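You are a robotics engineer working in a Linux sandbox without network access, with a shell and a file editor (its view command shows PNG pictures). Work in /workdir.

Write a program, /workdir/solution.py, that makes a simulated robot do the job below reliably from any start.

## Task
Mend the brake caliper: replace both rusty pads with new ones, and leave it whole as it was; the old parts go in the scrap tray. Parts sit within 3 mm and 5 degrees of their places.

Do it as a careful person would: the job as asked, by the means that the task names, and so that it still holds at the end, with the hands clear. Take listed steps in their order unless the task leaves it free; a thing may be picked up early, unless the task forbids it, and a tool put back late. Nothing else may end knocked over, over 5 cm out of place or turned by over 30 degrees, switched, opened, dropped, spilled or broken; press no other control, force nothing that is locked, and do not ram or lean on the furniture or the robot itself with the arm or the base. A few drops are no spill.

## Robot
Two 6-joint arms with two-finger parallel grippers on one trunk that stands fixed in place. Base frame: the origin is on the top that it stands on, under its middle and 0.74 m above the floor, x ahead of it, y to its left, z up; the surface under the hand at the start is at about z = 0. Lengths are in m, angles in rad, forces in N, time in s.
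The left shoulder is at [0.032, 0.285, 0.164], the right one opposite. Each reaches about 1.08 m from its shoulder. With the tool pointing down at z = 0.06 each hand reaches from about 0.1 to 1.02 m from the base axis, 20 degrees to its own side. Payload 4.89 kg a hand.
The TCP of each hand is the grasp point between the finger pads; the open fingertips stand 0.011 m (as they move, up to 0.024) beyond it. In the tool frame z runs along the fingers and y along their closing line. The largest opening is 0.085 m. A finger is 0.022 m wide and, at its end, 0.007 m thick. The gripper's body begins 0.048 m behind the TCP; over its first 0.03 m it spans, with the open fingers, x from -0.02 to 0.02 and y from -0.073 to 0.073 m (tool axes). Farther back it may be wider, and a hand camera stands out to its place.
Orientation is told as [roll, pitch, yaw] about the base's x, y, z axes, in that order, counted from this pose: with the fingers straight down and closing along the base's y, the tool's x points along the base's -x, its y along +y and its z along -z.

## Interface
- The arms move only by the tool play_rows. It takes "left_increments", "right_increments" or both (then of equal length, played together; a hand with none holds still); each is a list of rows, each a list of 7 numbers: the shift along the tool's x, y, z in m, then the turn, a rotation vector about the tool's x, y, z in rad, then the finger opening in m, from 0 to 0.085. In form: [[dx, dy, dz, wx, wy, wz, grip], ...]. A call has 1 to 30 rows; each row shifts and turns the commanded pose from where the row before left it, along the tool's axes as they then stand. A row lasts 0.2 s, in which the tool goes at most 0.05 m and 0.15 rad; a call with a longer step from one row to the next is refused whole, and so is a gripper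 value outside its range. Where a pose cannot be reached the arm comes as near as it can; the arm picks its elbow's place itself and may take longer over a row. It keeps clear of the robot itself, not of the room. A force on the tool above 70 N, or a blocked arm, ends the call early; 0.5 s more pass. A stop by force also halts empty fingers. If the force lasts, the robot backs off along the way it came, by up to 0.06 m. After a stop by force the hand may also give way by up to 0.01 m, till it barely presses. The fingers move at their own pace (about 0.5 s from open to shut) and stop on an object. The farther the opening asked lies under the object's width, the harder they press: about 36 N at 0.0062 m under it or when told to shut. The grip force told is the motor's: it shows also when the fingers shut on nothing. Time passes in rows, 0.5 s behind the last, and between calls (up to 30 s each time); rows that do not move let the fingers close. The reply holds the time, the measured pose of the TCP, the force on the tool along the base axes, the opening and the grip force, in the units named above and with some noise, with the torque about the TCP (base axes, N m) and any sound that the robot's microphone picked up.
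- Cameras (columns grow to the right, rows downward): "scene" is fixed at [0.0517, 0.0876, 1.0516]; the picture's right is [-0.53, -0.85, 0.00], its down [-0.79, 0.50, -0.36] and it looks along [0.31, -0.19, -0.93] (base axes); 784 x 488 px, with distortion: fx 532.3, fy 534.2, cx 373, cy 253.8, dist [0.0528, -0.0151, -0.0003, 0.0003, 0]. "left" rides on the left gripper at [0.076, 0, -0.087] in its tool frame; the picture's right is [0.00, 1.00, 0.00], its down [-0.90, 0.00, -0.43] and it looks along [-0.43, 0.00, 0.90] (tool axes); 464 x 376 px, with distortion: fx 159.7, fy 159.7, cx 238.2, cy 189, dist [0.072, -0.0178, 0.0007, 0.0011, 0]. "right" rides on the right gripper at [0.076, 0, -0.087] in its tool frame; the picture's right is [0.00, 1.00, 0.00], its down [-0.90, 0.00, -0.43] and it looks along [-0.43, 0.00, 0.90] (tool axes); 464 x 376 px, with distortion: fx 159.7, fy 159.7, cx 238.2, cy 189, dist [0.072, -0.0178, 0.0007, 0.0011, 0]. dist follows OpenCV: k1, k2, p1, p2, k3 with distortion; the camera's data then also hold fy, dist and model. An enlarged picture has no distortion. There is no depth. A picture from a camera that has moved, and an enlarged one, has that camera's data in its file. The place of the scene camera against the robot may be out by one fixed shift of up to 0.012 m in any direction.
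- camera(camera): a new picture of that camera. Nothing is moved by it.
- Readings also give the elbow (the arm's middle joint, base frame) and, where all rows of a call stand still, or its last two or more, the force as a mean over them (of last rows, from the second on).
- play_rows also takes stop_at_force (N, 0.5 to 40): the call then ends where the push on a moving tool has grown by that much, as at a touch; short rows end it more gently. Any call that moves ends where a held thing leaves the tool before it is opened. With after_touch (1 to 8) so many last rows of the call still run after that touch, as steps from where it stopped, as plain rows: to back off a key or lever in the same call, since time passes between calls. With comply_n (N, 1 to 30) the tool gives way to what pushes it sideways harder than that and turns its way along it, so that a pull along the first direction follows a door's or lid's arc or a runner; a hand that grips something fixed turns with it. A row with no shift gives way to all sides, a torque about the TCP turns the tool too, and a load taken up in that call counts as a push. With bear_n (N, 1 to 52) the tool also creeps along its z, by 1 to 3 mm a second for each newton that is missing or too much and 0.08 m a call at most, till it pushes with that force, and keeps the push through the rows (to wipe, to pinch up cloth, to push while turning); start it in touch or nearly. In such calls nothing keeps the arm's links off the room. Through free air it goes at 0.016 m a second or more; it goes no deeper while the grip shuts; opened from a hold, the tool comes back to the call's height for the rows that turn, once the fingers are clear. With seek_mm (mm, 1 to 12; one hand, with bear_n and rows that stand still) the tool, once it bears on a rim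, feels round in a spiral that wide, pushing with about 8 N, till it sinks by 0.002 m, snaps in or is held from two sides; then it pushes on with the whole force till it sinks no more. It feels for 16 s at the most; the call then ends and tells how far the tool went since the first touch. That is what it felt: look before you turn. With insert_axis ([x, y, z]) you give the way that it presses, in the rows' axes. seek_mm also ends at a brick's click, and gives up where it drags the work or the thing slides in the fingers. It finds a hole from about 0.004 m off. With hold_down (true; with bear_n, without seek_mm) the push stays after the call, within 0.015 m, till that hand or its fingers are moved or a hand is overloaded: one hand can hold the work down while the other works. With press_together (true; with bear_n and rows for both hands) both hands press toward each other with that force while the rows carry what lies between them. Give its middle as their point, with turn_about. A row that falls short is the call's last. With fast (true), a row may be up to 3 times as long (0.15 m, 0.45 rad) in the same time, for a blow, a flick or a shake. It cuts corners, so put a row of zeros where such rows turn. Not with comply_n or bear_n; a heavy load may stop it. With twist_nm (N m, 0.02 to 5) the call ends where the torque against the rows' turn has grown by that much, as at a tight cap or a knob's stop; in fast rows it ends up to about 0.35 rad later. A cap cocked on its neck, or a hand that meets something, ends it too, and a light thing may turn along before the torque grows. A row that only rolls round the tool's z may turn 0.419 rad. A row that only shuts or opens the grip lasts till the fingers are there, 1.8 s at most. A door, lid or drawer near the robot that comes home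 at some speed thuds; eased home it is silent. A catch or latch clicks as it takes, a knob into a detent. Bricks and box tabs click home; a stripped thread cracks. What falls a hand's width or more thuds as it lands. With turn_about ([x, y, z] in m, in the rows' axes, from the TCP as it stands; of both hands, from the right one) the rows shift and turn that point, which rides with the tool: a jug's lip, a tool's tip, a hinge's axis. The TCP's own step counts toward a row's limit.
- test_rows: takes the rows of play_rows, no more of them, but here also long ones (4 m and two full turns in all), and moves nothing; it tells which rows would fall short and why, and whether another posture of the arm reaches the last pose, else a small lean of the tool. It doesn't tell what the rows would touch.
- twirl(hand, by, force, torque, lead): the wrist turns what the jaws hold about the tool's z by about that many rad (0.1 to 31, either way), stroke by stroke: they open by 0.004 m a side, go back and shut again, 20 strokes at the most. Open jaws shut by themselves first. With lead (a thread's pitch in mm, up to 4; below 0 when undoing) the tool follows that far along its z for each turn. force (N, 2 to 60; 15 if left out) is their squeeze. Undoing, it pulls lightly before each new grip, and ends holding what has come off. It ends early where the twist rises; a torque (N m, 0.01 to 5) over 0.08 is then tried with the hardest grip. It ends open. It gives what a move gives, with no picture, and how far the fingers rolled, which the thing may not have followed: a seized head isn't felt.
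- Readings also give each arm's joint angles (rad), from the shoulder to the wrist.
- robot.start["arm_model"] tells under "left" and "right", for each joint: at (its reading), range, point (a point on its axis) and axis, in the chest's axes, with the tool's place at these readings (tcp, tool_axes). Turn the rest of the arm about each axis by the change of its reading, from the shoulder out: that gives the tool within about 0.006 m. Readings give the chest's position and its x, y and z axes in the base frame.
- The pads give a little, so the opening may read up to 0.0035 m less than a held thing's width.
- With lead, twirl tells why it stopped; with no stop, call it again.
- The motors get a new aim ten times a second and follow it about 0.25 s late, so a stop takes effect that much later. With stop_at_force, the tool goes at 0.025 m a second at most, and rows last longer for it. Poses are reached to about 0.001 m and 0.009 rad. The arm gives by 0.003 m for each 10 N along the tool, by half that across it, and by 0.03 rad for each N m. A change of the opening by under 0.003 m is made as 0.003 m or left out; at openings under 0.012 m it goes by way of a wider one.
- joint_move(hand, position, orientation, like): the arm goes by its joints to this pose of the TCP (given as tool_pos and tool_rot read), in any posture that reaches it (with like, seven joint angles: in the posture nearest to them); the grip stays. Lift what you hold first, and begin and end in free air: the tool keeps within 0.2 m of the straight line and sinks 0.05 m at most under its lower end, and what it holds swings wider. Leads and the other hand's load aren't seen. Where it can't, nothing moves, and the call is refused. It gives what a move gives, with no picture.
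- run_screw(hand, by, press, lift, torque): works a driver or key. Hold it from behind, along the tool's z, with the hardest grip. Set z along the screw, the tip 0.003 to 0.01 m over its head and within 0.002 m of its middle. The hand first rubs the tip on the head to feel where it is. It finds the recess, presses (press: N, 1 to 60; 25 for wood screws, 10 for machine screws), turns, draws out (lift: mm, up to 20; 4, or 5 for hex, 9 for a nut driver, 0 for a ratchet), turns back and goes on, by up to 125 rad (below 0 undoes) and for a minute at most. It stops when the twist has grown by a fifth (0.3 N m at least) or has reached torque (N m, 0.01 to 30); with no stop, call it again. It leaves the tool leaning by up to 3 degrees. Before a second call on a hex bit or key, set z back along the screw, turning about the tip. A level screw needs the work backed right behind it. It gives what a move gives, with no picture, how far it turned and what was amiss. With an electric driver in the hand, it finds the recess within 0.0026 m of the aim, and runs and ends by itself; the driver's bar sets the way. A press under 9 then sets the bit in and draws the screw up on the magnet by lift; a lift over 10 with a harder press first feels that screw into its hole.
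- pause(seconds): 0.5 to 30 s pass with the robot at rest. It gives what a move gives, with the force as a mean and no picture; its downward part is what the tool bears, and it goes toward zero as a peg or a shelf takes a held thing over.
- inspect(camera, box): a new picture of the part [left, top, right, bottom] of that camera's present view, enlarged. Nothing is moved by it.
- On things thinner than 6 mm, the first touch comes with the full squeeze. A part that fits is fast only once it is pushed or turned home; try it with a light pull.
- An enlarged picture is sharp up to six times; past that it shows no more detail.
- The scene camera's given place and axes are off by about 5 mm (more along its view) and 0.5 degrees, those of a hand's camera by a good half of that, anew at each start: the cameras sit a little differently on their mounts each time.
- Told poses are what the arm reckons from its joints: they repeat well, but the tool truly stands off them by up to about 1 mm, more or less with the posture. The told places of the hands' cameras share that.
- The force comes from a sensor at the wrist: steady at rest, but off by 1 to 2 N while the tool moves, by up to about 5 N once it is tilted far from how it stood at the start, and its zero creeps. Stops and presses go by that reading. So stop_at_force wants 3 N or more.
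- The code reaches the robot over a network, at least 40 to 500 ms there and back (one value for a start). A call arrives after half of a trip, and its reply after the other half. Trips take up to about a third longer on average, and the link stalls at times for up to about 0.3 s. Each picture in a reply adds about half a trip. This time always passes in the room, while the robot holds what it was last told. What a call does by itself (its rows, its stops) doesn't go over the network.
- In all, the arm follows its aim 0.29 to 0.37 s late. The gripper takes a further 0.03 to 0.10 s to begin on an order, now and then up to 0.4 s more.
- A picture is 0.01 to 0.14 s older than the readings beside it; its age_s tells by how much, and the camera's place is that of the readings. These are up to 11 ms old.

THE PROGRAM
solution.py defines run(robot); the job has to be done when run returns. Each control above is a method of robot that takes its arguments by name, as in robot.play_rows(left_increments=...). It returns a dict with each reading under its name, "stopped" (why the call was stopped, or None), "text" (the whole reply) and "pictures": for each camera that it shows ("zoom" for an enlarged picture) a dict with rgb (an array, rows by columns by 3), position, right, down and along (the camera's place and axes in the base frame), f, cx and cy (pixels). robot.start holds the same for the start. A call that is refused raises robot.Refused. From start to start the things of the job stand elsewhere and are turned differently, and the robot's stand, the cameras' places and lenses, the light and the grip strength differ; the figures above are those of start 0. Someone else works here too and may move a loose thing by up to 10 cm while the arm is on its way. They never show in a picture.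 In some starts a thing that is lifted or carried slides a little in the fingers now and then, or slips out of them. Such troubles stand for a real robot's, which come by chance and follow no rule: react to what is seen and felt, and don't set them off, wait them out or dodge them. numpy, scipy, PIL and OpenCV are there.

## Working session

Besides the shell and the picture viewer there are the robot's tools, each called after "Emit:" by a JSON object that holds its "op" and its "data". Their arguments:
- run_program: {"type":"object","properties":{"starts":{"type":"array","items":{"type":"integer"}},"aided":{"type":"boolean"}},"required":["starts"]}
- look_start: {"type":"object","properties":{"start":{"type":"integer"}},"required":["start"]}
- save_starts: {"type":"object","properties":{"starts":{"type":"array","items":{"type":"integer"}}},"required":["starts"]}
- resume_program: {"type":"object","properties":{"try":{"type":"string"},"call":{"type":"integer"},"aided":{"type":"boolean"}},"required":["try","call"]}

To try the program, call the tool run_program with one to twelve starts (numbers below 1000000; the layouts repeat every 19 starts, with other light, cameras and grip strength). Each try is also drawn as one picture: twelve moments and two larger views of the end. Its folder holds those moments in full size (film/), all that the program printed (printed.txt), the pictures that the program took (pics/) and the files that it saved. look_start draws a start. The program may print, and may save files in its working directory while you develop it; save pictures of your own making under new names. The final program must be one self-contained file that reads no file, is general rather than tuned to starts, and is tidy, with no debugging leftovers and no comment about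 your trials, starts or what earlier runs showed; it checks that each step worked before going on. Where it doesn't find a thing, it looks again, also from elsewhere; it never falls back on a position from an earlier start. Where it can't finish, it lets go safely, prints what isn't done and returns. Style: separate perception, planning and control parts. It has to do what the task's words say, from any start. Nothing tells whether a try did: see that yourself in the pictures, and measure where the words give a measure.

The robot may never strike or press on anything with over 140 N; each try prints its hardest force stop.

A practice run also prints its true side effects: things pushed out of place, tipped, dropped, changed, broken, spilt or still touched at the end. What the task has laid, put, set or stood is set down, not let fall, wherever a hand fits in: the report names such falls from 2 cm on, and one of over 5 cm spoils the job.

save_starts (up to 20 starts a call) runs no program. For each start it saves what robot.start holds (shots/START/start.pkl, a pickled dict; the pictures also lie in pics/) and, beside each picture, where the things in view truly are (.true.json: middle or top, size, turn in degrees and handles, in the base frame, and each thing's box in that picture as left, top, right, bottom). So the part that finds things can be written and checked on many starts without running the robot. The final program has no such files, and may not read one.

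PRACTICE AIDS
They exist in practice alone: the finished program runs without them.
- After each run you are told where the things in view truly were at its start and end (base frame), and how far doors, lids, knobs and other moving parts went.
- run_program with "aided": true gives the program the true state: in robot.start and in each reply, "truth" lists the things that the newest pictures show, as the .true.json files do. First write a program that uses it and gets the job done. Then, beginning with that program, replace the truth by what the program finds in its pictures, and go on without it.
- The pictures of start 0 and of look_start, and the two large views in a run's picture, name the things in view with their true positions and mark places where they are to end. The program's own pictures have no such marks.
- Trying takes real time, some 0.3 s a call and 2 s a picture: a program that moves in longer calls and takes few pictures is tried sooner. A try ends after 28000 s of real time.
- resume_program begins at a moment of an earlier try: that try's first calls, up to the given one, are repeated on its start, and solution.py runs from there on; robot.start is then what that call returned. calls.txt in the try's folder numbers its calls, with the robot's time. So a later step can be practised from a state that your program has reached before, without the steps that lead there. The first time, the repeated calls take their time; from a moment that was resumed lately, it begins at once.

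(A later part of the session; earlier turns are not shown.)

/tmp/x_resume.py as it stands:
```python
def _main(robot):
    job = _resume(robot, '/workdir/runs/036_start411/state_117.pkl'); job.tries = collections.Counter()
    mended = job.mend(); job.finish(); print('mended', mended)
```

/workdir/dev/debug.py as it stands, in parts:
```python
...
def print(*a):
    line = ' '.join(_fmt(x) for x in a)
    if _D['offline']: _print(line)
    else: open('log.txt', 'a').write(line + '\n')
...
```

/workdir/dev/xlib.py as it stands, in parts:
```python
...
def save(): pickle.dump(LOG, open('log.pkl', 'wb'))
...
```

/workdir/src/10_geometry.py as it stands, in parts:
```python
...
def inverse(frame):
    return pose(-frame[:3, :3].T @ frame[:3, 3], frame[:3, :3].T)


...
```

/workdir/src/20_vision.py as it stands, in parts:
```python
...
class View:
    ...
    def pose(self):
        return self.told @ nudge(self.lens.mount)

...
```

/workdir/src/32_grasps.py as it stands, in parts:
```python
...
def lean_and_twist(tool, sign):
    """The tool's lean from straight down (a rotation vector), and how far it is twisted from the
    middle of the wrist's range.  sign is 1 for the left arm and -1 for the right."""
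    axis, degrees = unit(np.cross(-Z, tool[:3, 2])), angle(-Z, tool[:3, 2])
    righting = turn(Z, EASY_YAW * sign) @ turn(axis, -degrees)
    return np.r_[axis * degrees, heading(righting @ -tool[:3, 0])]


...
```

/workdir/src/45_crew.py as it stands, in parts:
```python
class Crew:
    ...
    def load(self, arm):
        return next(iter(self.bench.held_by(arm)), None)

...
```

View /tmp/m608.png

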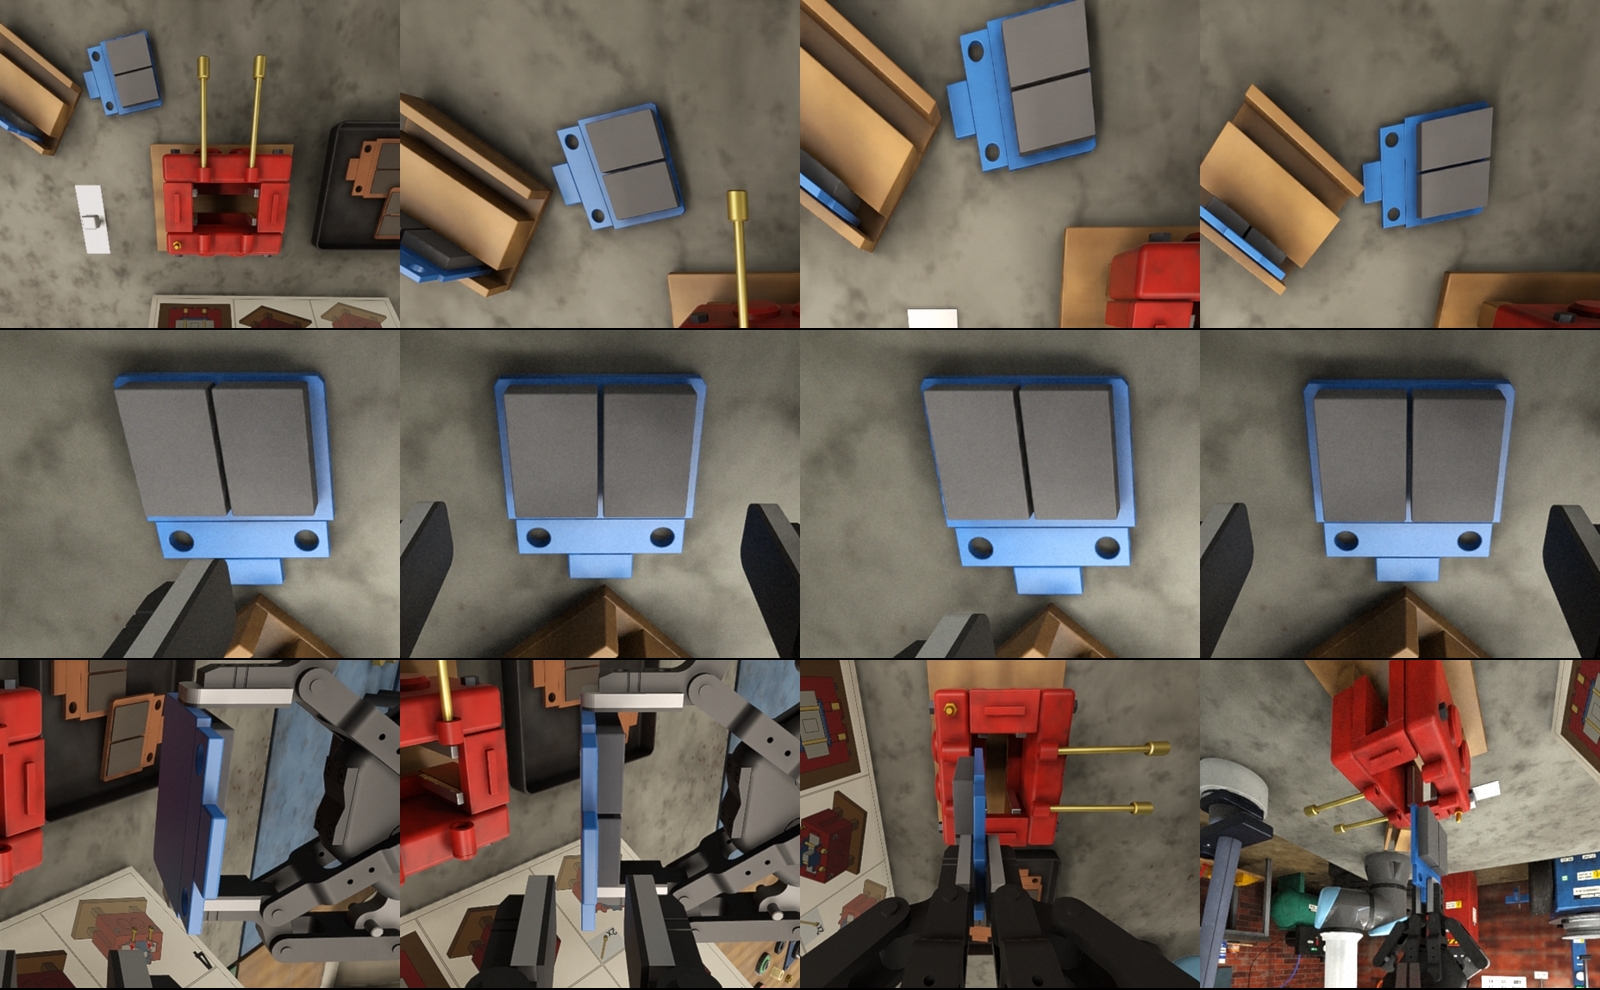

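```bash
cd /workdir && python3 -c "
from PIL import Image
import glob
fs=['295','296','631','632']
ims=[Image.open(f'runs/039_start608/pics/{f}_zoom.png').convert('RGB') for f in fs]
print(ims[0].size)
W=800;H=650
M=Image.new('RGB',(2*W,2*H))
for i,im in enumerate(ims):
    im.thumbnail((W,H)); M.paste(im,((i%2)*W,(i//2)*H))
M.save('/tmp/m608.png')
"; cat build.sh resume.sh; cat dev/debug.py; cat src/15_shapes.py
```

```text
(464, 380)
#!/bin/sh
# ./build.sh -> final file; ./build.sh dev [more files] -> with instrumentation
cd /workdir
cat src/*.py > solution.py
if [ "$1" = dev ]; then shift; cat dev/debug.py "$@" >> solution.py; fi
python -c "import solution"
#!/bin/sh
# resume.sh RUN_startN CALL [extra files]: dev build that goes on from a saved state
cd /workdir
cat > /tmp/x_resume.py <<F
def _main(robot):
    job = _resume(robot, '/workdir/runs/$1/state_$(printf %03d $2).pkl'); job.tries = collections.Counter()
    mended = job.mend(); job.finish(); print('mended', mended)
F
shift; shift
./build.sh dev /tmp/x_resume.py "$@"


# ---------------- dev-only instrumentation ----------------
import pickle as _pickle, time as _time, io as _io, os as _os, traceback as _tb, re as _re
_NAMES = {'caliper': 'four-piston caliper', 'pin': 'retaining pin', 'new pad': 'new blue pad'}
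_SHAPES = {s.name: s for s in (CALIPER, STAND, TRAY, PIN, PLATE, NEW_PAD, RUSTY_PAD, TRUNK)}
_D = dict(n=0, truth=[], calls=0, clock=0, job=None, robot=None, offline=False)
_print = print
def _fmt(x):
    return '[' + ' '.join(f'{v:.1f}'.replace('-0.0', '0').replace('.0', '') for v in x) + ']' if isinstance(x, np.ndarray) else str(x)
def print(*a):
    line = ' '.join(_fmt(x) for x in a)
    if _D['offline']: _print(line)
    else: open('log.txt', 'a').write(line + '\n')
def _p(*a): print(f"  {_D['calls']}/{_D['clock']:.0f}s", *a)
class _Pk(_pickle.Pickler):
    def persistent_id(s, o):
        if isinstance(o, Shape) and _SHAPES.get(o.name) is o: return o.name
        if isinstance(o, _Robot): return 'robot'
        if isinstance(o, type) and globals().get(o.__name__) is o and o.__name__ not in ('Rotation',): return 'class ' + o.__name__
class _Un(_pickle.Unpickler):
    def persistent_load(s, k): return _D['robot'] if k == 'robot' else globals()[k[6:]] if k.startswith('class ') else _SHAPES[k]
def _save(name, o):
    with open(name, 'wb') as f: _Pk(f).dump(o)
def _load(name): return _Un(open(name, 'rb')).load()
View.__getstate__ = lambda s: {k: v for k, v in s.__dict__.items() if k not in ('balanced', 'layers')}
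def _vs(s, d):
    s.__dict__.update(d); s.layers = {}; s.balanced = cv2.GaussianBlur((s.rgb / (255 * s.lens.tint)).astype(np.float32), (0, 0), 0.7)
View.__setstate__ = _vs
Shape.__getstate__ = lambda s: {k: v for k, v in s.__dict__.items() if k != 'skin'}
class _Robot:
    def __init__(s, r): s._r = r; s.start = r.start; s.Refused = r.Refused; _D['robot'] = s
    def __getattr__(s, name):
        f = getattr(s._r, name)
        def g(**kw):
            r = f(**kw); _D['calls'] += 1; _D['clock'] = r.get('clock', _D['clock'])
            if r.get('pictures') and 'truth' in r: _D['truth'] = r['truth']
            if r.get('heard'): _p('SOUND', r['heard'])
            side = 'left' if 'left_increments' in kw else 'right'
            if r['stopped']: _p('touch' if 'as was asked' in r['stopped'] else 'STOP ' + r['stopped'].split(': ')[-1][:40], side, np.array(r[f'{side}_tool_pos']) * 1e3, 'F', np.array(r[f'{side}_contact_force']))
            if name == 'test_rows' and 'short' in r['text']: _p('test', side, r['text'].split('(')[1][:60])
            return r
        return g
def _true(t, truth=None):
    c = [x for x in (truth or _D['truth']) if x['name'] == _NAMES.get(t.shape.name, t.shape.name)]
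    m = apply(t.pose, _SHAPES[t.shape.name].middle)
    return m, min(c, key=lambda x: np.linalg.norm(x['centre'] - m)) if c else None
def _err(t):
    m, x = _true(t)
    return f"err {_fmt((m - x['centre']) * 1e3)} y{x['yaw']:.0f} t{x['tilt']}" if x else ''
def _overlay(views, t, others, tag):
    ims = []
    for v in views:
        im = v.rgb.copy()
        for u in v.project(outline(t, v, others, 6)[0]): cv2.circle(im, tuple((u * 16).astype(int)), 10, (0, 255, 0), -1, cv2.LINE_AA, 4)
        ims.append(cv2.resize(im, (400, 326), interpolation=cv2.INTER_AREA))
    im = np.hstack(ims); cv2.putText(im, tag, (3, 14), 0, 0.5, (255, 255, 0)); return im[:, :, ::-1]
def _draw(views, t, others, tag):
    _D['n'] += 1; cv2.imwrite(f"fit_{_D['calls']:03d}_{_D['n']:03d}.jpg", _overlay(views, t, others, f"{_D['calls']} {tag}"))
def _wrap(cls, name):
    def deco(new):
        old = getattr(cls, name); setattr(cls, name, lambda *a, **k: new(old, *a, **k))
    return deco
@_wrap(Evidence, 'best')
def _(old, s, guesses, spread, *a):
    global LEAST_LIKENESS
    keep = LEAST_LIKENESS; LEAST_LIKENESS = -1; t = old(s, guesses, spread, *a); LEAST_LIKENESS = keep
    l = s.likeness(t); _D['fit'] = s, t, l
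    if l < keep and not _D['offline']: _report('REJECT')
    return t if l >= keep else None
def _report(tag):
    s, t, l = _D['fit']
    rel = t.pose if t.shape.name == 'caliper' else inverse(_D['job'].bench.caliper.pose) @ t.pose
    _p(tag, t.shape.name.split()[0], f'v{len(s.views)} {l:.2f}/{edge_share(t, s.views, s.others):.2f}', rel[:3, 3] * 1e3, np.degrees(rotvec(rel[:3, :3])), _err(t))
    _draw(s.views, t, s.others, f'{t.shape.name} {l:.2f}')
@_wrap(Lookout, 'note')
def _(old, s, thing, found):
    if found is not None and not _D['offline']: _report('fit')
    old(s, thing, found)
for _n in ('follow_support', 'follow_part', 'pinpoint'):
    @_wrap(Lookout, _n)
    def _(old, s, thing, views, *a, _n=_n):
        if not _D['offline']: _save(f"case_{_D['calls']:03d}_{_n}.pkl", (s, thing, views, a, _D['truth']))
        return old(s, thing, views, *a)
_fwm = fit_with_mount
def fit_with_mount(t, views, others):
    _save(f"case_{_D['calls']:03d}_mount.pkl", (t, views, others, _D['truth']))
    t = _fwm(t, views, others); _p('mount', views[0].lens.mount * 1e3, np.array([edge_share(t, [v], others) for v in views]), t.pose[:2, 3] * 1e3, f'{heading(t.pose[:3, 0]):.2f}'); _draw(views, t, others, 'cal'); return t
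def _where(s): return apply(inverse(_D['job'].bench.caliper.pose), s.pose[:3, 3]) * 1e3, lean_and_twist(s.pose, s.sign)[[0, 1, 3]] - (0, 0, EASY_YAW * s.sign), 'F', s.force
@_wrap(Arm, 'set_opening')
def _(old, s, o):
    old(s, o); _p(s.side, f'jaws {o * 1e3:.0f}>{s.width * 1e3:.1f}', f"{s.readings[s.side + '_grip_force']:.0f}N", *_where(s))
@_wrap(Job, 'attempt')
def _(old, s, step, subject):
    _D['job'] = s
    for a in s.crew.arms: a.readings.pop('pictures', None)
    _save(f"state_{_D['calls']:03d}.pkl", (s, {k: dict(v, rgb=np.zeros(v['rgb'].shape[:2] + (0,))) for k, v in _D['robot'].start['pictures'].items()}))
    return old(s, step, subject)
def _resume(robot, name):
    job, pics = _load(name); robot.start = dict(robot.start, pictures=pics); _D['job'] = job
    _D['calls'] = int(_re.findall(r'\d+', name)[-1])
    return job
_main = run
def run(robot):
    t0 = _time.time()
    try: _main(_Robot(robot))
    except Exception: print(_tb.format_exc()); raise
    _p(f'END cpu {_time.process_time():.0f}s wall {_time.time() - t0:.0f}s')
    lines = open('log.txt').read().splitlines()
    _print(' | '.join([l.strip()[:60] for l in lines if _re.match(r'  [a-z]', l)][:5] + lines[-2:-1]))
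@_wrap(Arm, 'haul')
def _(old, s, goal):
    old(s, goal); _p('haul', (goal - s.pose)[:3, 3] * 1e3, f'w{s.width * 1e3:.1f}', *_where(s))
@_wrap(Arm, 'fly')
def _(old, s, corners):
    start = s.aim
    try: old(s, corners)
    except Setback:
        for tag, t in [('from', start)] + [('via', c) for c in corners] + [('at', s.pose)]: _p('FLY', tag, t[:3, 3] * 1e3, lean_and_twist(t, s.sign))
        _p('FLY', np.array(s.readings.get(s.side + '_joint angles', s.readings.get(s.side + '_joint_angles', [0]))), s.readings['text'][:200].replace('\n', ' ')); raise
def caliper_solids():
    """x runs along the pins, away from their heads; the origin is on the bench."""
    solids = [box('wood', (-75, 75), (-100, 100), (0, 14), 1.5),
              turned('brass', 2, (42, -59), [(112, 5.5), (118, 5.5), (129, 2.5)], 8)]
    for side in (-1, 1):
        solids += [box('red', (28 * side, 56 * side), (-72.2, 72.2), (39, 112.6), 5.5),
                   box('red', (-28, 28), (39.3 * side, 72.3 * side), (100, 112), 1.5),
                   box('red', (-15.5, 15.5), (53.5 * side, 59.5 * side), (112, 115)),
                   box('red', (12.8 * side, 28 * side), (-39.3, 39.3), (40, 50)),
                   turned('red', 0, (26 * side, 119), [(-44, 7.7), (-28.3, 7.7)]),
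                   turned('red', 0, (26 * side, 119), [(28.3, 9.1), (49, 9.1)])]
        for end in (-1, 1):
            solids += [
                box('red', (12.8 * side, 28 * side), (39.3 * end, 72 * end), (40, 100), 1.5),
                box('steel', (12 * side, 21 * side), (34 * end, 39 * end), (50, 104)),
                box('wood', (30 * side, 52 * side), (46 * end, 66 * end), (14, 40)),
                turned('red', 0, (21 * end, 76.5), [(56 * side, 16), (62 * side, 15)], 12),
                turned('iron', 0, (56 * end, 98), [(56 * side, 5.5), (62 * side, 5.5)], 6)]
    return solids


def pad_solids(colour, lining):
    """x points to the lining, z to the tab; the origin is amid the back plate's foot."""
    return [box(colour, (-2.5, 2.5), (-38, 38), (0, 61.5), 0.8),
            box(colour, (-2.5, 2.5), (-35, 35), (61, 78), 0.8),
            box(colour, (-2.5, 2.5), (-14, 14), (77.5, 92), 1.0),
            box('lining', (2.5, 2.5 + lining), (-32.6, 32.6), (3, 51.3), 0.8)]


def tray_solids():
    """y runs along its length; the origin is on the bench."""
    solids = [box('black', (-80, 80), (-100, 100), (0, 4))]
    for side in (-1, 1):
        solids += [box('black', (78 * side, 82.5 * side), (-98, 98), (0, 28)),
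                   box('black', (-78, 78), (98 * side, 102.5 * side), (0, 28))]
    return solids


CALIPER = Shape('caliper', 'red', caliper_solids())
RUSTY_PAD = Shape('rusty pad', 'rust', pad_solids('rust', 3))
NEW_PAD = Shape('new pad', 'blue', pad_solids('blue', 11))
TRAY = Shape('scrap tray', 'black', tray_solids())
PIN = Shape('pin', 'brass', [
    turned('brass', 0, (0, 0), [(-7.5, 5.2), (-6.7, 6), (6.7, 6), (7.5, 5.2)]),
    turned('brass', 0, (0, 0), [(7.5, 3), (90.5, 3), (96.5, 1.2)])])
PLATE = Shape('anti-rattle plate', 'steel', [
    box('steel', (-19.5, 19.5), (-52, 52), (0, 2)),
    box('steel', (-10, 10), (-10, 10), (2, 22), 2.5)])
STAND = Shape('pad stand', 'wood', [
    box('wood', (-48, 48), (-52, 52), (0, 7)), box('wood', (-22, 22), (-52, 52), (7, 34)),
    box('wood', (-48, -41), (-52, 52), (7, 34)), box('wood', (41, 48), (-52, 52), (7, 34))])

# Room that is not for the hands: the robot's mast and shoulders, and what stands behind the work.
TRUNK = Shape('trunk', None, [
    turned('any', 2, (0, 0), [(0, 68), (130, 68)], 8),
    turned('any', 2, (0, 0), [(0, 42), (900, 42)], 8),
    box('any', (-40, 108), (250, 500), (0, 230)), box('any', (-40, 108), (-250, -500), (0, 230))])
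BACKDROP = Shape('backdrop', None, [hull('paper', [
    (x, y, z) for y in (-500, 500) for x, z in ((100, 0), (175, 275), (400, 275), (400, 0))])])

# Where the parts belong, in the frame of the caliper or of the stand.
PIN_SEATS = [pose(np.array([-51, 26 * side, 119]) * MM) for side in (-1, 1)]
PLATE_SEATS = [pose(112 * MM * Z, turn(Z, yaw)) for yaw in (0, 180)]
PAD_SEATS = [pose(rotation=turn(Z, yaw)) @ pose(np.array([-24.5, 0, 50]) * MM)
             for yaw in (0, 180)]
STAND_SLOTS = [pose(rotation=turn(Z, yaw)) @ pose(np.array([-37, 0, 7.5]) * MM, turn(Y, 3))
               for yaw in (0, 180)]
SEATS = {PIN: PIN_SEATS, PLATE: PLATE_SEATS, NEW_PAD: PAD_SEATS, RUSTY_PAD: PAD_SEATS}
BOSS = pose(12 * MM * X)   # from a pin's seat to where it tips in its front boss
PIN_DRAWN = 76 * MM        # standing out so far, a pin is still held by its boss
PIN_CLEAR = 73.8 * MM      # so far, its tip has left the pads
PIN_GUIDED = 31 * MM       # so far, its tip is close before the far pad
PIN_NECK = 28 * MM         # so far, the fingers fit between its head and the boss
PIN_THREADED = 12 * MM     # and so far, its tip is in the far boss
TRAY_FLOOR = 4 * MM

# The camera on a hand, in the tool's frame.
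CAMERA = pose((0.076, 0, -0.087), turn(Y, -25.45) @ turn(Z, 90))


def fingertip(opening):
    """How far the fingertips stand beyond the TCP."""
    return 0.0238 - 0.0128 * ((opening - 0.01) / 0.075) ** 2


@functools.lru_cache(maxsize=None)
def hand_shape(opening_mm):
    """The gripper with its camera and wrist, in the tool's frame."""
    half, tip = opening_mm / 2, fingertip(opening_mm * MM) / MM
    finger = [(half, tip), (half + 9, tip), (half + 13, tip - 40), (half, tip - 40)]
    links = [(half, tip - 38), (half + 28, tip - 44), (68, -66), (70, -92), (8, -85)]
    solids = [box('any', (-20, 20), (-42, 42), (-100, -48)),
              turned('any', 2, (0, 0), [(-280, 48), (-100, 40)], 10),
              box('any', (-58, 102), (-20, 20), (-128, -80))]
    for side, (profile, depth) in itertools.product((-1, 1), ((finger, 11), (links, 19))):
        solids.append(hull('any', [(x, y * side, z) for x in (-depth, depth) for y, z in profile]))
    return Shape('hand', None, solids)


def hand(opening, tool=np.eye(4)):
    return Thing(hand_shape(round(opening / MM)), tool)
```

View /tmp/m608.png

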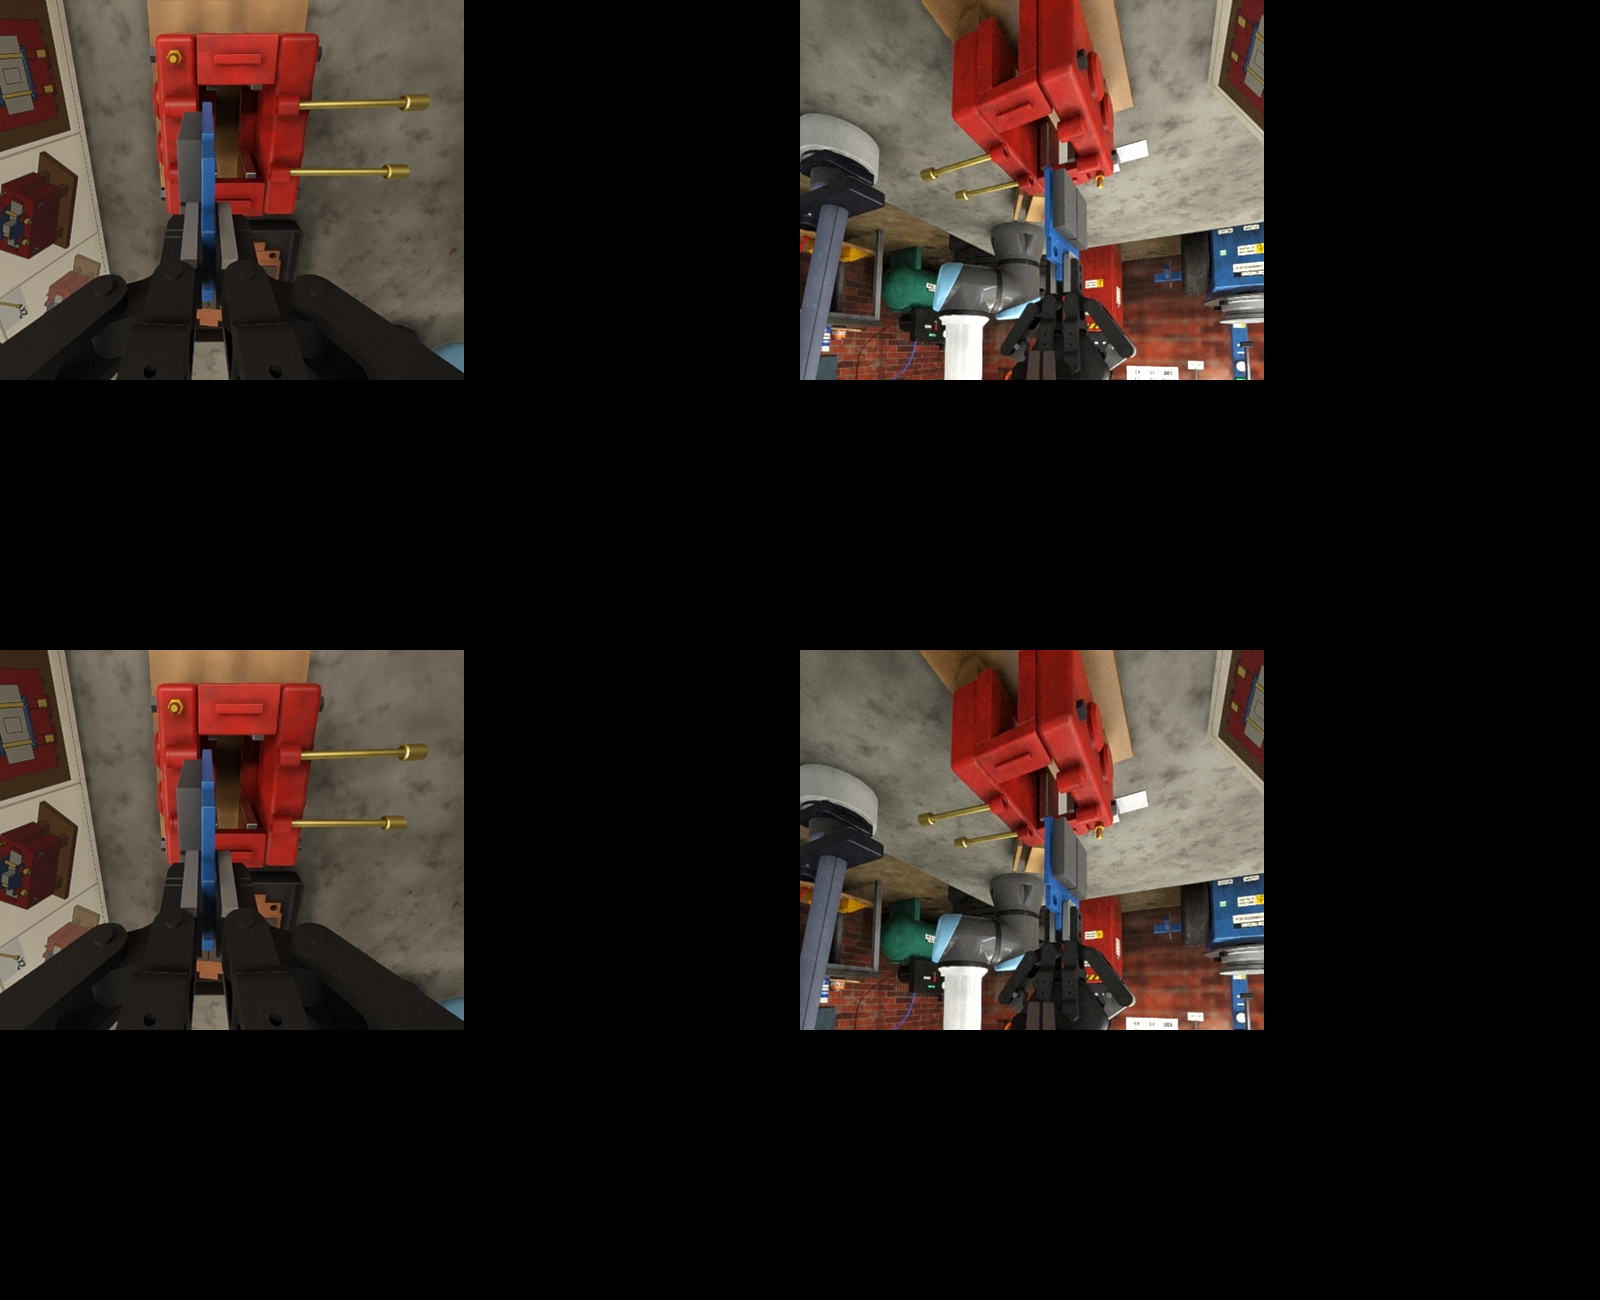

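```bash
cd /workdir && ./build.sh dev && cat lg.sh steps.sh
```

```text
#!/bin/sh
# lg.sh RUN_startN FROMCALL TOCALL [regex to drop]: condensed log
awk -v a=$2 -v b=$3 '{split($1,p,"/"); if (p[2]!="") c=p[1]+0; if (c>=a && c<=b) print}' /workdir/runs/$1/log.txt | grep -vE "${4:-fit (caliper|pad|scrap)}" | sed 's/ y-*[0-9]* t/ t/; s/^ *//; s/right/R/; s/left/L/; s/anti-rattle/plate/' | cut -c1-125
#!/bin/sh
grep -E "^[a-z]|^  [a-z]|REJ|DROP|Error" /workdir/runs/$1/log.txt | sed 's/^ *//; s/anti-rattle //; s/ stopped in row.*hand)//; s/; the comm.*//; s/\(REJECT [a-z]* v. [0-9.]*\).*/\1/' | cut -c1-60 | tr '\n' ';'; echo
```

Emit:
{"op": "run_program", "data": {"starts": [608], "aided": true}}

```text
start 608: the program ran to its end; ended at 963 s after 418 calls; force stops 0; side effects: none; picture: runs/040_start608/film.png
truly, at the start (base frame, m): new blue pad middle [0.224, -0.282, 0.054], turned -126.0 degrees; new blue pad middle [0.177, -0.247, 0.054], turned 54.0 degrees; anti-rattle plate middle [0.33, -0.01, 0.123], turned -90.0 degrees; retaining pin middle [0.324, 0.016, 0.119], turned -90.0 degrees; retaining pin middle [0.324, -0.036, 0.119], turned -90.0 degrees; rusty pad middle [0.353, -0.01, 0.096], turned -90.0 degrees; rusty pad middle [0.307, -0.01, 0.096], turned 90.0 degrees; scrap tray inside top [0.315, 0.245, 0.004], turned -90.0 degrees; leaflet middle [0.583, 0.084, 0.133], turned -91.0 degrees; four-piston caliper middle [0.33, -0.01, 0.065], turned -90.0 degrees; scrap tray middle [0.315, 0.245, 0.014], turned -90.0 degrees
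truly, at the end (base frame, m): new blue pad middle [0.349, -0.01, 0.096], turned -90.0 degrees; new blue pad middle [0.313, -0.011, 0.096], turned 90.0 degrees; anti-rattle plate middle [0.331, -0.01, 0.123], turned -90.0 degrees; retaining pin middle [0.325, 0.016, 0.12], turned -90.0 degrees; retaining pin middle [0.325, -0.036, 0.12], turned -90.0 degrees; rusty pad middle [0.348, 0.286, 0.012], turned -2.0 degrees; rusty pad middle [0.284, 0.22, 0.008], turned 179.0 degrees; scrap tray inside top [0.315, 0.245, 0.004], turned -90.0 degrees; leaflet middle [0.583, 0.084, 0.133], turned -91.0 degrees
The caliper is mended.
```

```bash
cd /workdir && ./steps.sh 040_start608; ./lg.sh 040_start608 180 330 'xxxx'
```

```text
find: caliper;find: pad stand;find: scrap tray;survey: caliper;draw: pin;draw: pin;lay aside: plate;scrap: rusty pad;scrap: rusty pad;seat: new pad;seat: new pad;seat: plate;push home: pin;push home: pin;review: caliper;
184/457s R jaws 0>4.9 26N [-151.9 -230.8 97.7] [-22.7 19.8 54.6] F [1.2 -2.2 -0.6]
188/467s fit caliper v1 0.90/0.92 [329.7 -9.9 0] [0 0 0.1] err [-0.3 0.1 -0.5] t0
189/467s fit new v2 0.82/0.71 [-20.8 0.6 153.9] [-0.1 -0.4 -0.2] err [0 0.7 -0.1] t0
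197/494s touch R [305.4 -5.9 139.3] F [1.7 -1.1 -4.4]
199/497s R jaws 17>16.7 0N [-24.3 4.2 138.7] [-30.1 0.2 90.1] F [0.6 -1.2 -0.4]
201/500s fit caliper v1 0.91/0.91 [329.5 -9.9 0] [0 0 0.1] err [-0.5 0.1 -0.5] t0
202/500s fit new v2 0.89/0.87 [-23.2 -1 50.3] [0 0 -0.1] err [-0.1 0 0.3] t2
seat: new pad
209/516s fit pad v2 0.95/0.98 [-129.9 -254.6 0] [0 0 -36.3] err [-1 0.3 0] t0
209/516s fit new v2 0.90/0.98 [-100.4 -276.5 8.6] [-3.8 1.2 143.6] err [-0.8 0 0.2] t3
216/530s R jaws 0>4.9 27N [-102 -271.3 98.6] [-13.7 6.4 53.3] F [0.8 -0.9 -0.4]
220/541s fit caliper v1 0.92/0.94 [329.9 -10.1 0] [0 0 0] err [-0.1 -0.1 -0.5] t0
221/541s fit new v2 0.90/0.91 [20.9 3.4 153.9] [0.2 4.3 -179.7] err [0.2 1.1 -0.2] t0
227/558s touch R [354.6 -5 197.5] F [0.3 1.9 -4.6]
230/563s touch R [353.5 -5.2 198.7] F [0.2 -1.1 -3.7]
235/571s touch R [355.5 -6 199.8] F [-0.1 -0.3 -3.9]
240/578s touch R [354.4 -8.6 201] F [0.5 -0.7 -3.1]
247/597s touch R [353.7 -5.7 141.4] F [0.8 0.4 -3.2]
249/600s R jaws 17>16.7 0N [23.8 4.4 141.4] [-17.6 -0.1 89.8] F [0.2 -0.3 0]
251/604s fit caliper v1 0.91/0.90 [329.9 -10.1 0] [0 0 0] err [-0.1 -0.1 -0.5] t0
252/604s fit new v2 0.89/0.97 [22.6 -0.5 51.1] [0 0 -179.8] err [-1 -0.6 1.1] t1
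seat: plate plate
259/621s fit plate v2 0.90/0.86 [-190.2 121.4 0.1] [0 0 90.1] err [-0.3 0.3 0.1] t0
266/635s R jaws 0>20.0 28N [-189.6 121.3 28.3] [-0.1 -0.1 89.8] F [0.7 -0.2 -0.1]
270/649s fit caliper v1 0.84/0.85 [330.6 -9.7 0] [0 0 0] err [0.6 0.3 -0.5] t0
271/649s fit plate v2 0.82/0.74 [0 -1.8 162.2] [0.1 0 -0.1] err [0.6 -0.6 0.2] t0
280/673s touch R [329.9 -10.9 140.2] F [0.7 0 0.4]
281/674s R jaws 32>32.0 0N [-0.7 -1.2 140.2] [-0.1 0 0.3] F [0.4 -0.1 0.4]
283/678s fit caliper v1 0.88/0.87 [330.4 -10 0] [0 0 0] err [0.4 0 -0.5] t0
284/678s fit plate v2 0.90/0.94 [-0.7 -0.6 112] [0 0 0.4] err [-0.4 0.4 0] t0
push home: pin
288/694s touch L [374.1 -1.9 136.9] F [0.5 1.4 1]
298/716s fit caliper v2 0.88/0.79 [330.3 -9.9 0] [0 0 0.2] err [0.3 0.1 -0.5] t0
298/716s fit pin v2 0.82/0.78 [-126.1 -28.6 109.7] [0.1 -5.8 1.7] err [0.6 -0.6 0.2] t96
303/728s R jaws 0>12.1 28N [-132.7 -28.8 128.9] [0.2 -5.9 182.1] F [1.3 0.4 0.1]
306/736s haul [0.1 -0.1 -0.3] w12.1 [-86.6 -25.9 138.6] [0.1 0.3 180.5] F [-11.1 0.3 -0.2]
310/743s touch R [244 -36.5 143] F [0.1 -0.6 -1.2]
312/747s touch R [243.8 -36 136.5] F [1.6 0.2 -0.1]
317/756s haul [0 0.2 -0.4] w12.1 [-57.3 -25.8 139.2] [0.1 1.2 180.2] F [-14.4 -1.5 2.1]
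320/761s R jaws 24>24.5 0N [-57.4 -25.8 139.3] [0.2 0.5 180.2] F [-0.3 0.3 -0.1]
324/767s fit caliper v2 0.86/0.83 [330.7 -10.2 0] [0 0 0] err [-0.3 -0.2 -0.5] t0
324/767s fit pin v2 0.79/0.67 [-53.4 -26.1 118.8] [0 -1.1 0.6] err [-0.2 0.2 -0.3] t91
327/776s R jaws 0>0.0 23N [-75.5 -26.7 136.6] [0 -0.3 180.2] F [0.4 0.3 0.7]
330/781s haul [0.6 0.5 -0.3] w0.0 [-68.9 -26.5 136.9] [-0.2 0.6 180.1] F [-15.6 -4.3 5]
```

```bash
cd /workdir && ls runs/040_start608/state_* | tr '\n' ' '; cat src/45_crew.py; cat > /tmp/t1.py <<'E'
import json, numpy as np, solution as S
for n in ['274','276','295','346','394','443','489','539','587','631']:
    j=json.load(open(f'runs/039_start608/pics/{n}_zoom.json'))
    cam=S.pose(j['position'], np.c_[j['right'],j['down'],j['along']])
    t=cam@S.inverse(S.CAMERA)
    S._print(n, (t[:3,3]*1e3).round(1), S.lean_and_twist(t,-1).round(1))
E
PYTHONPATH=. python /tmp/t1.py
```

```text
runs/040_start608/state_000.pkl runs/040_start608/state_004.pkl runs/040_start608/state_007.pkl runs/040_start608/state_010.pkl runs/040_start608/state_031.pkl runs/040_start608/state_064.pkl runs/040_start608/state_097.pkl runs/040_start608/state_122.pkl runs/040_start608/state_146.pkl runs/040_start608/state_169.pkl runs/040_start608/state_202.pkl runs/040_start608/state_252.pkl runs/040_start608/state_284.pkl runs/040_start608/state_336.pkl runs/040_start608/state_392.pkl runs/040_start608/state_416.pkl runs/040_start608/state_417.pkl runs/040_start608/state_418.pkl class Crew:
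    """Both arms.  One works while the other rests, watches, holds the caliper or offers a part."""

    def __init__(self, robot, bench):
        readings = dict(robot.start)
        self.left, self.right = Arm(robot, 'left', readings), Arm(robot, 'right', readings)
        self.arms = (self.left, self.right)
        self.bench = bench

    def other(self, arm):
        return self.right if arm is self.left else self.left

    def load(self, arm):
        return next(iter(self.bench.held_by(arm)), None)

    def skin(self, arm):
        """Points on the hand and on its load, which may have slid, in the tool's frame."""
        patches, load = [hand(max(arm.width, arm.opening)).shape.skin], self.load(arm)
        if load is not None:
            patches += [apply(load.place, load.shape.skin) + slip * Z for slip in (0, 0.012)]
        return np.vstack(patches)

    def make_way(self, arm, goal):
        """Send the other arm to rest, unless it has a part to play and isn't in the way."""
        other = self.other(arm)
        trespass = other.sign * (goal[1, 3] - self.bench.caliper.pose[1, 3]) > 0.11
        if other.role == 'work' or (trespass and other.role != 'offer'):
            self.rest(other)

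    def travel(self, arm, goal, opening=None, role='work'):
        """Bring the arm, with what it holds, clear of everything to the goal."""
        if role in ('work', 'hold'):
            self.make_way(arm, goal)
        if arm.role == 'hold':
            arm.slide(shifted(arm.aim, 0.03 * Z))
            arm.slide(arm.aim @ pose(-0.07 * Z), 0.01)
            arm.aim = arm.pose
        arm.role = 'work'
        if opening is not None and self.load(arm) is None:
            arm.opening = opening
        distance, degrees = apart(arm.aim, goal)
        if distance > 3 * MM or degrees > 1:
            self.cross(arm, goal, from_above=distance > 0.1)
        arm.role = role

    def cross(self, arm, goal, from_above):
        """Go up, across and down.  Low over the bench, the hand feels its way."""
        skin = self.skin(arm)
        low = max(ABOVE_ALL - apply(goal, skin)[:, 2].min(), 0)
        corners = route(skin, arm.aim, shifted(goal, low * from_above * Z),
                        self.bench.obstacles(arm), self.other(arm).hand, arm.sign)
        if corners is None:
            arm.slide(pose(arm.aim[:3, 3] + 0.04 * Z, upright(arm.aim, arm.sign)), touch=7)
            raise Setback(f'there is no clear way for the {arm.side} arm')
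        descent = min(low, (corners[1] - goal)[2, 3])
        arm.fly([*corners, shifted(goal, descent * Z)])
        if descent > MM and not arm.slide(goal, 5 * MM, touch=7):
            arm.slide(shifted(goal, descent * Z))
            self.bench.doubt(self.bench.supports)
            raise Setback(f'the {arm.side} hand met something on its way down')

    def rest(self, arm):
        """Take the arm up and out of the way, to its own side."""
        if arm.role != 'rest':
            goal = pose((0.6, INBOARD * arm.sign, 0.38), upright(arm.aim, arm.sign))
            self.travel(arm, goal, role='rest')

    def scout(self, spot):
        """The arm on the spot's side, once the other has been sent to rest."""
        arm = self.left if spot[1] > 0.02 else self.right
        self.rest(self.other(arm))
        return arm

    def post_watch(self, arm):
        """Have the arm's camera look at the top of the caliper from the side."""
        caliper = self.bench.caliper.pose
        goal = viewpoint(apply(caliper, 0.15 * Z), 0.31,
                         heading(caliper[:3, 0]) - 115 * arm.sign, 60)
        if arm.role != 'watch' or apart(arm.pose, goal)[0] > 0.015:
            self.travel(arm, goal, 0.0, 'watch')

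    def hold_caliper(self, pin_seat):
        """Have the left hand press the caliper onto the bench, nearly in line with a pin."""
        arm, caliper = self.left, self.bench.caliper.pose
        tips = apply(caliper, (0.044, 0.06 if pin_seat[1, 3] > 0 else -0.008, 0.12))
        rotation = caliper[:3, :3] @ turn(Z, -90) @ turn(Y, -45) @ DOWN
        goal = pose(tips, rotation) @ pose(-fingertip(0) * Z)
        if arm.role == 'hold' and arm.force[2] > 30 and apart(arm.pose, goal)[0] < 0.02:
            return
        self.travel(arm, shifted(goal, 0.04 * Z), 0.0, 'hold')
        if not arm.slide(shifted(goal, 4 * MM * Z), touch=5):
            raise Setback('the left hand met something above the caliper')
        if arm.slide(shifted(goal, -8 * MM * Z), MM, touch=4):
            raise Setback('the left hand did not meet the caliper')
        arm.hold_down(45)
        if arm.force[2] < 30:
            raise Setback('the left hand has no hold on the caliper')

Traceback (most recent call last):
  File "/tmp/t1.py", line 1, in <module>
    import json, numpy as np, solution as S
  File "/workdir/solution.py", line 17, in <module>
    import cv2
ModuleNotFoundError: No module named 'cv2'
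```

```bash
cd /workdir && echo $PYTHONPATH; PYTHONPATH=.:$PYTHONPATH python /tmp/t1.py
```

```text
274 [ 299.6 -136.5  320. ] [ 45.2   0.2  -0.  -54.9]
276 [299.5 -66.4 318.9] [ 45.2   0.2  -0.  -54.9]
295 [350.5 -10.6 244.6] [ 0.3  0.1 -0.  34.8]
346 [351.6 -10.5 242.7] [-0.1  0.1  0.  34.7]
394 [351.3 -10.2 242.8] [-0.2 -0.   0.  35.2]
443 [350.2  -9.9 242.8] [ 0.   0.3 -0.  34.9]
489 [351.1 -10.3 242.6] [ 0.1 -0.   0.  34.9]
539 [350.9 -10.4 242.6] [-0.3  0.2  0.  34.9]
587 [351.4  -9.2 242.9] [ 0.   0.1 -0.  34.9]
631 [350.8  -9.6 242.3] [-0.4 -0.1  0.  35. ]
```

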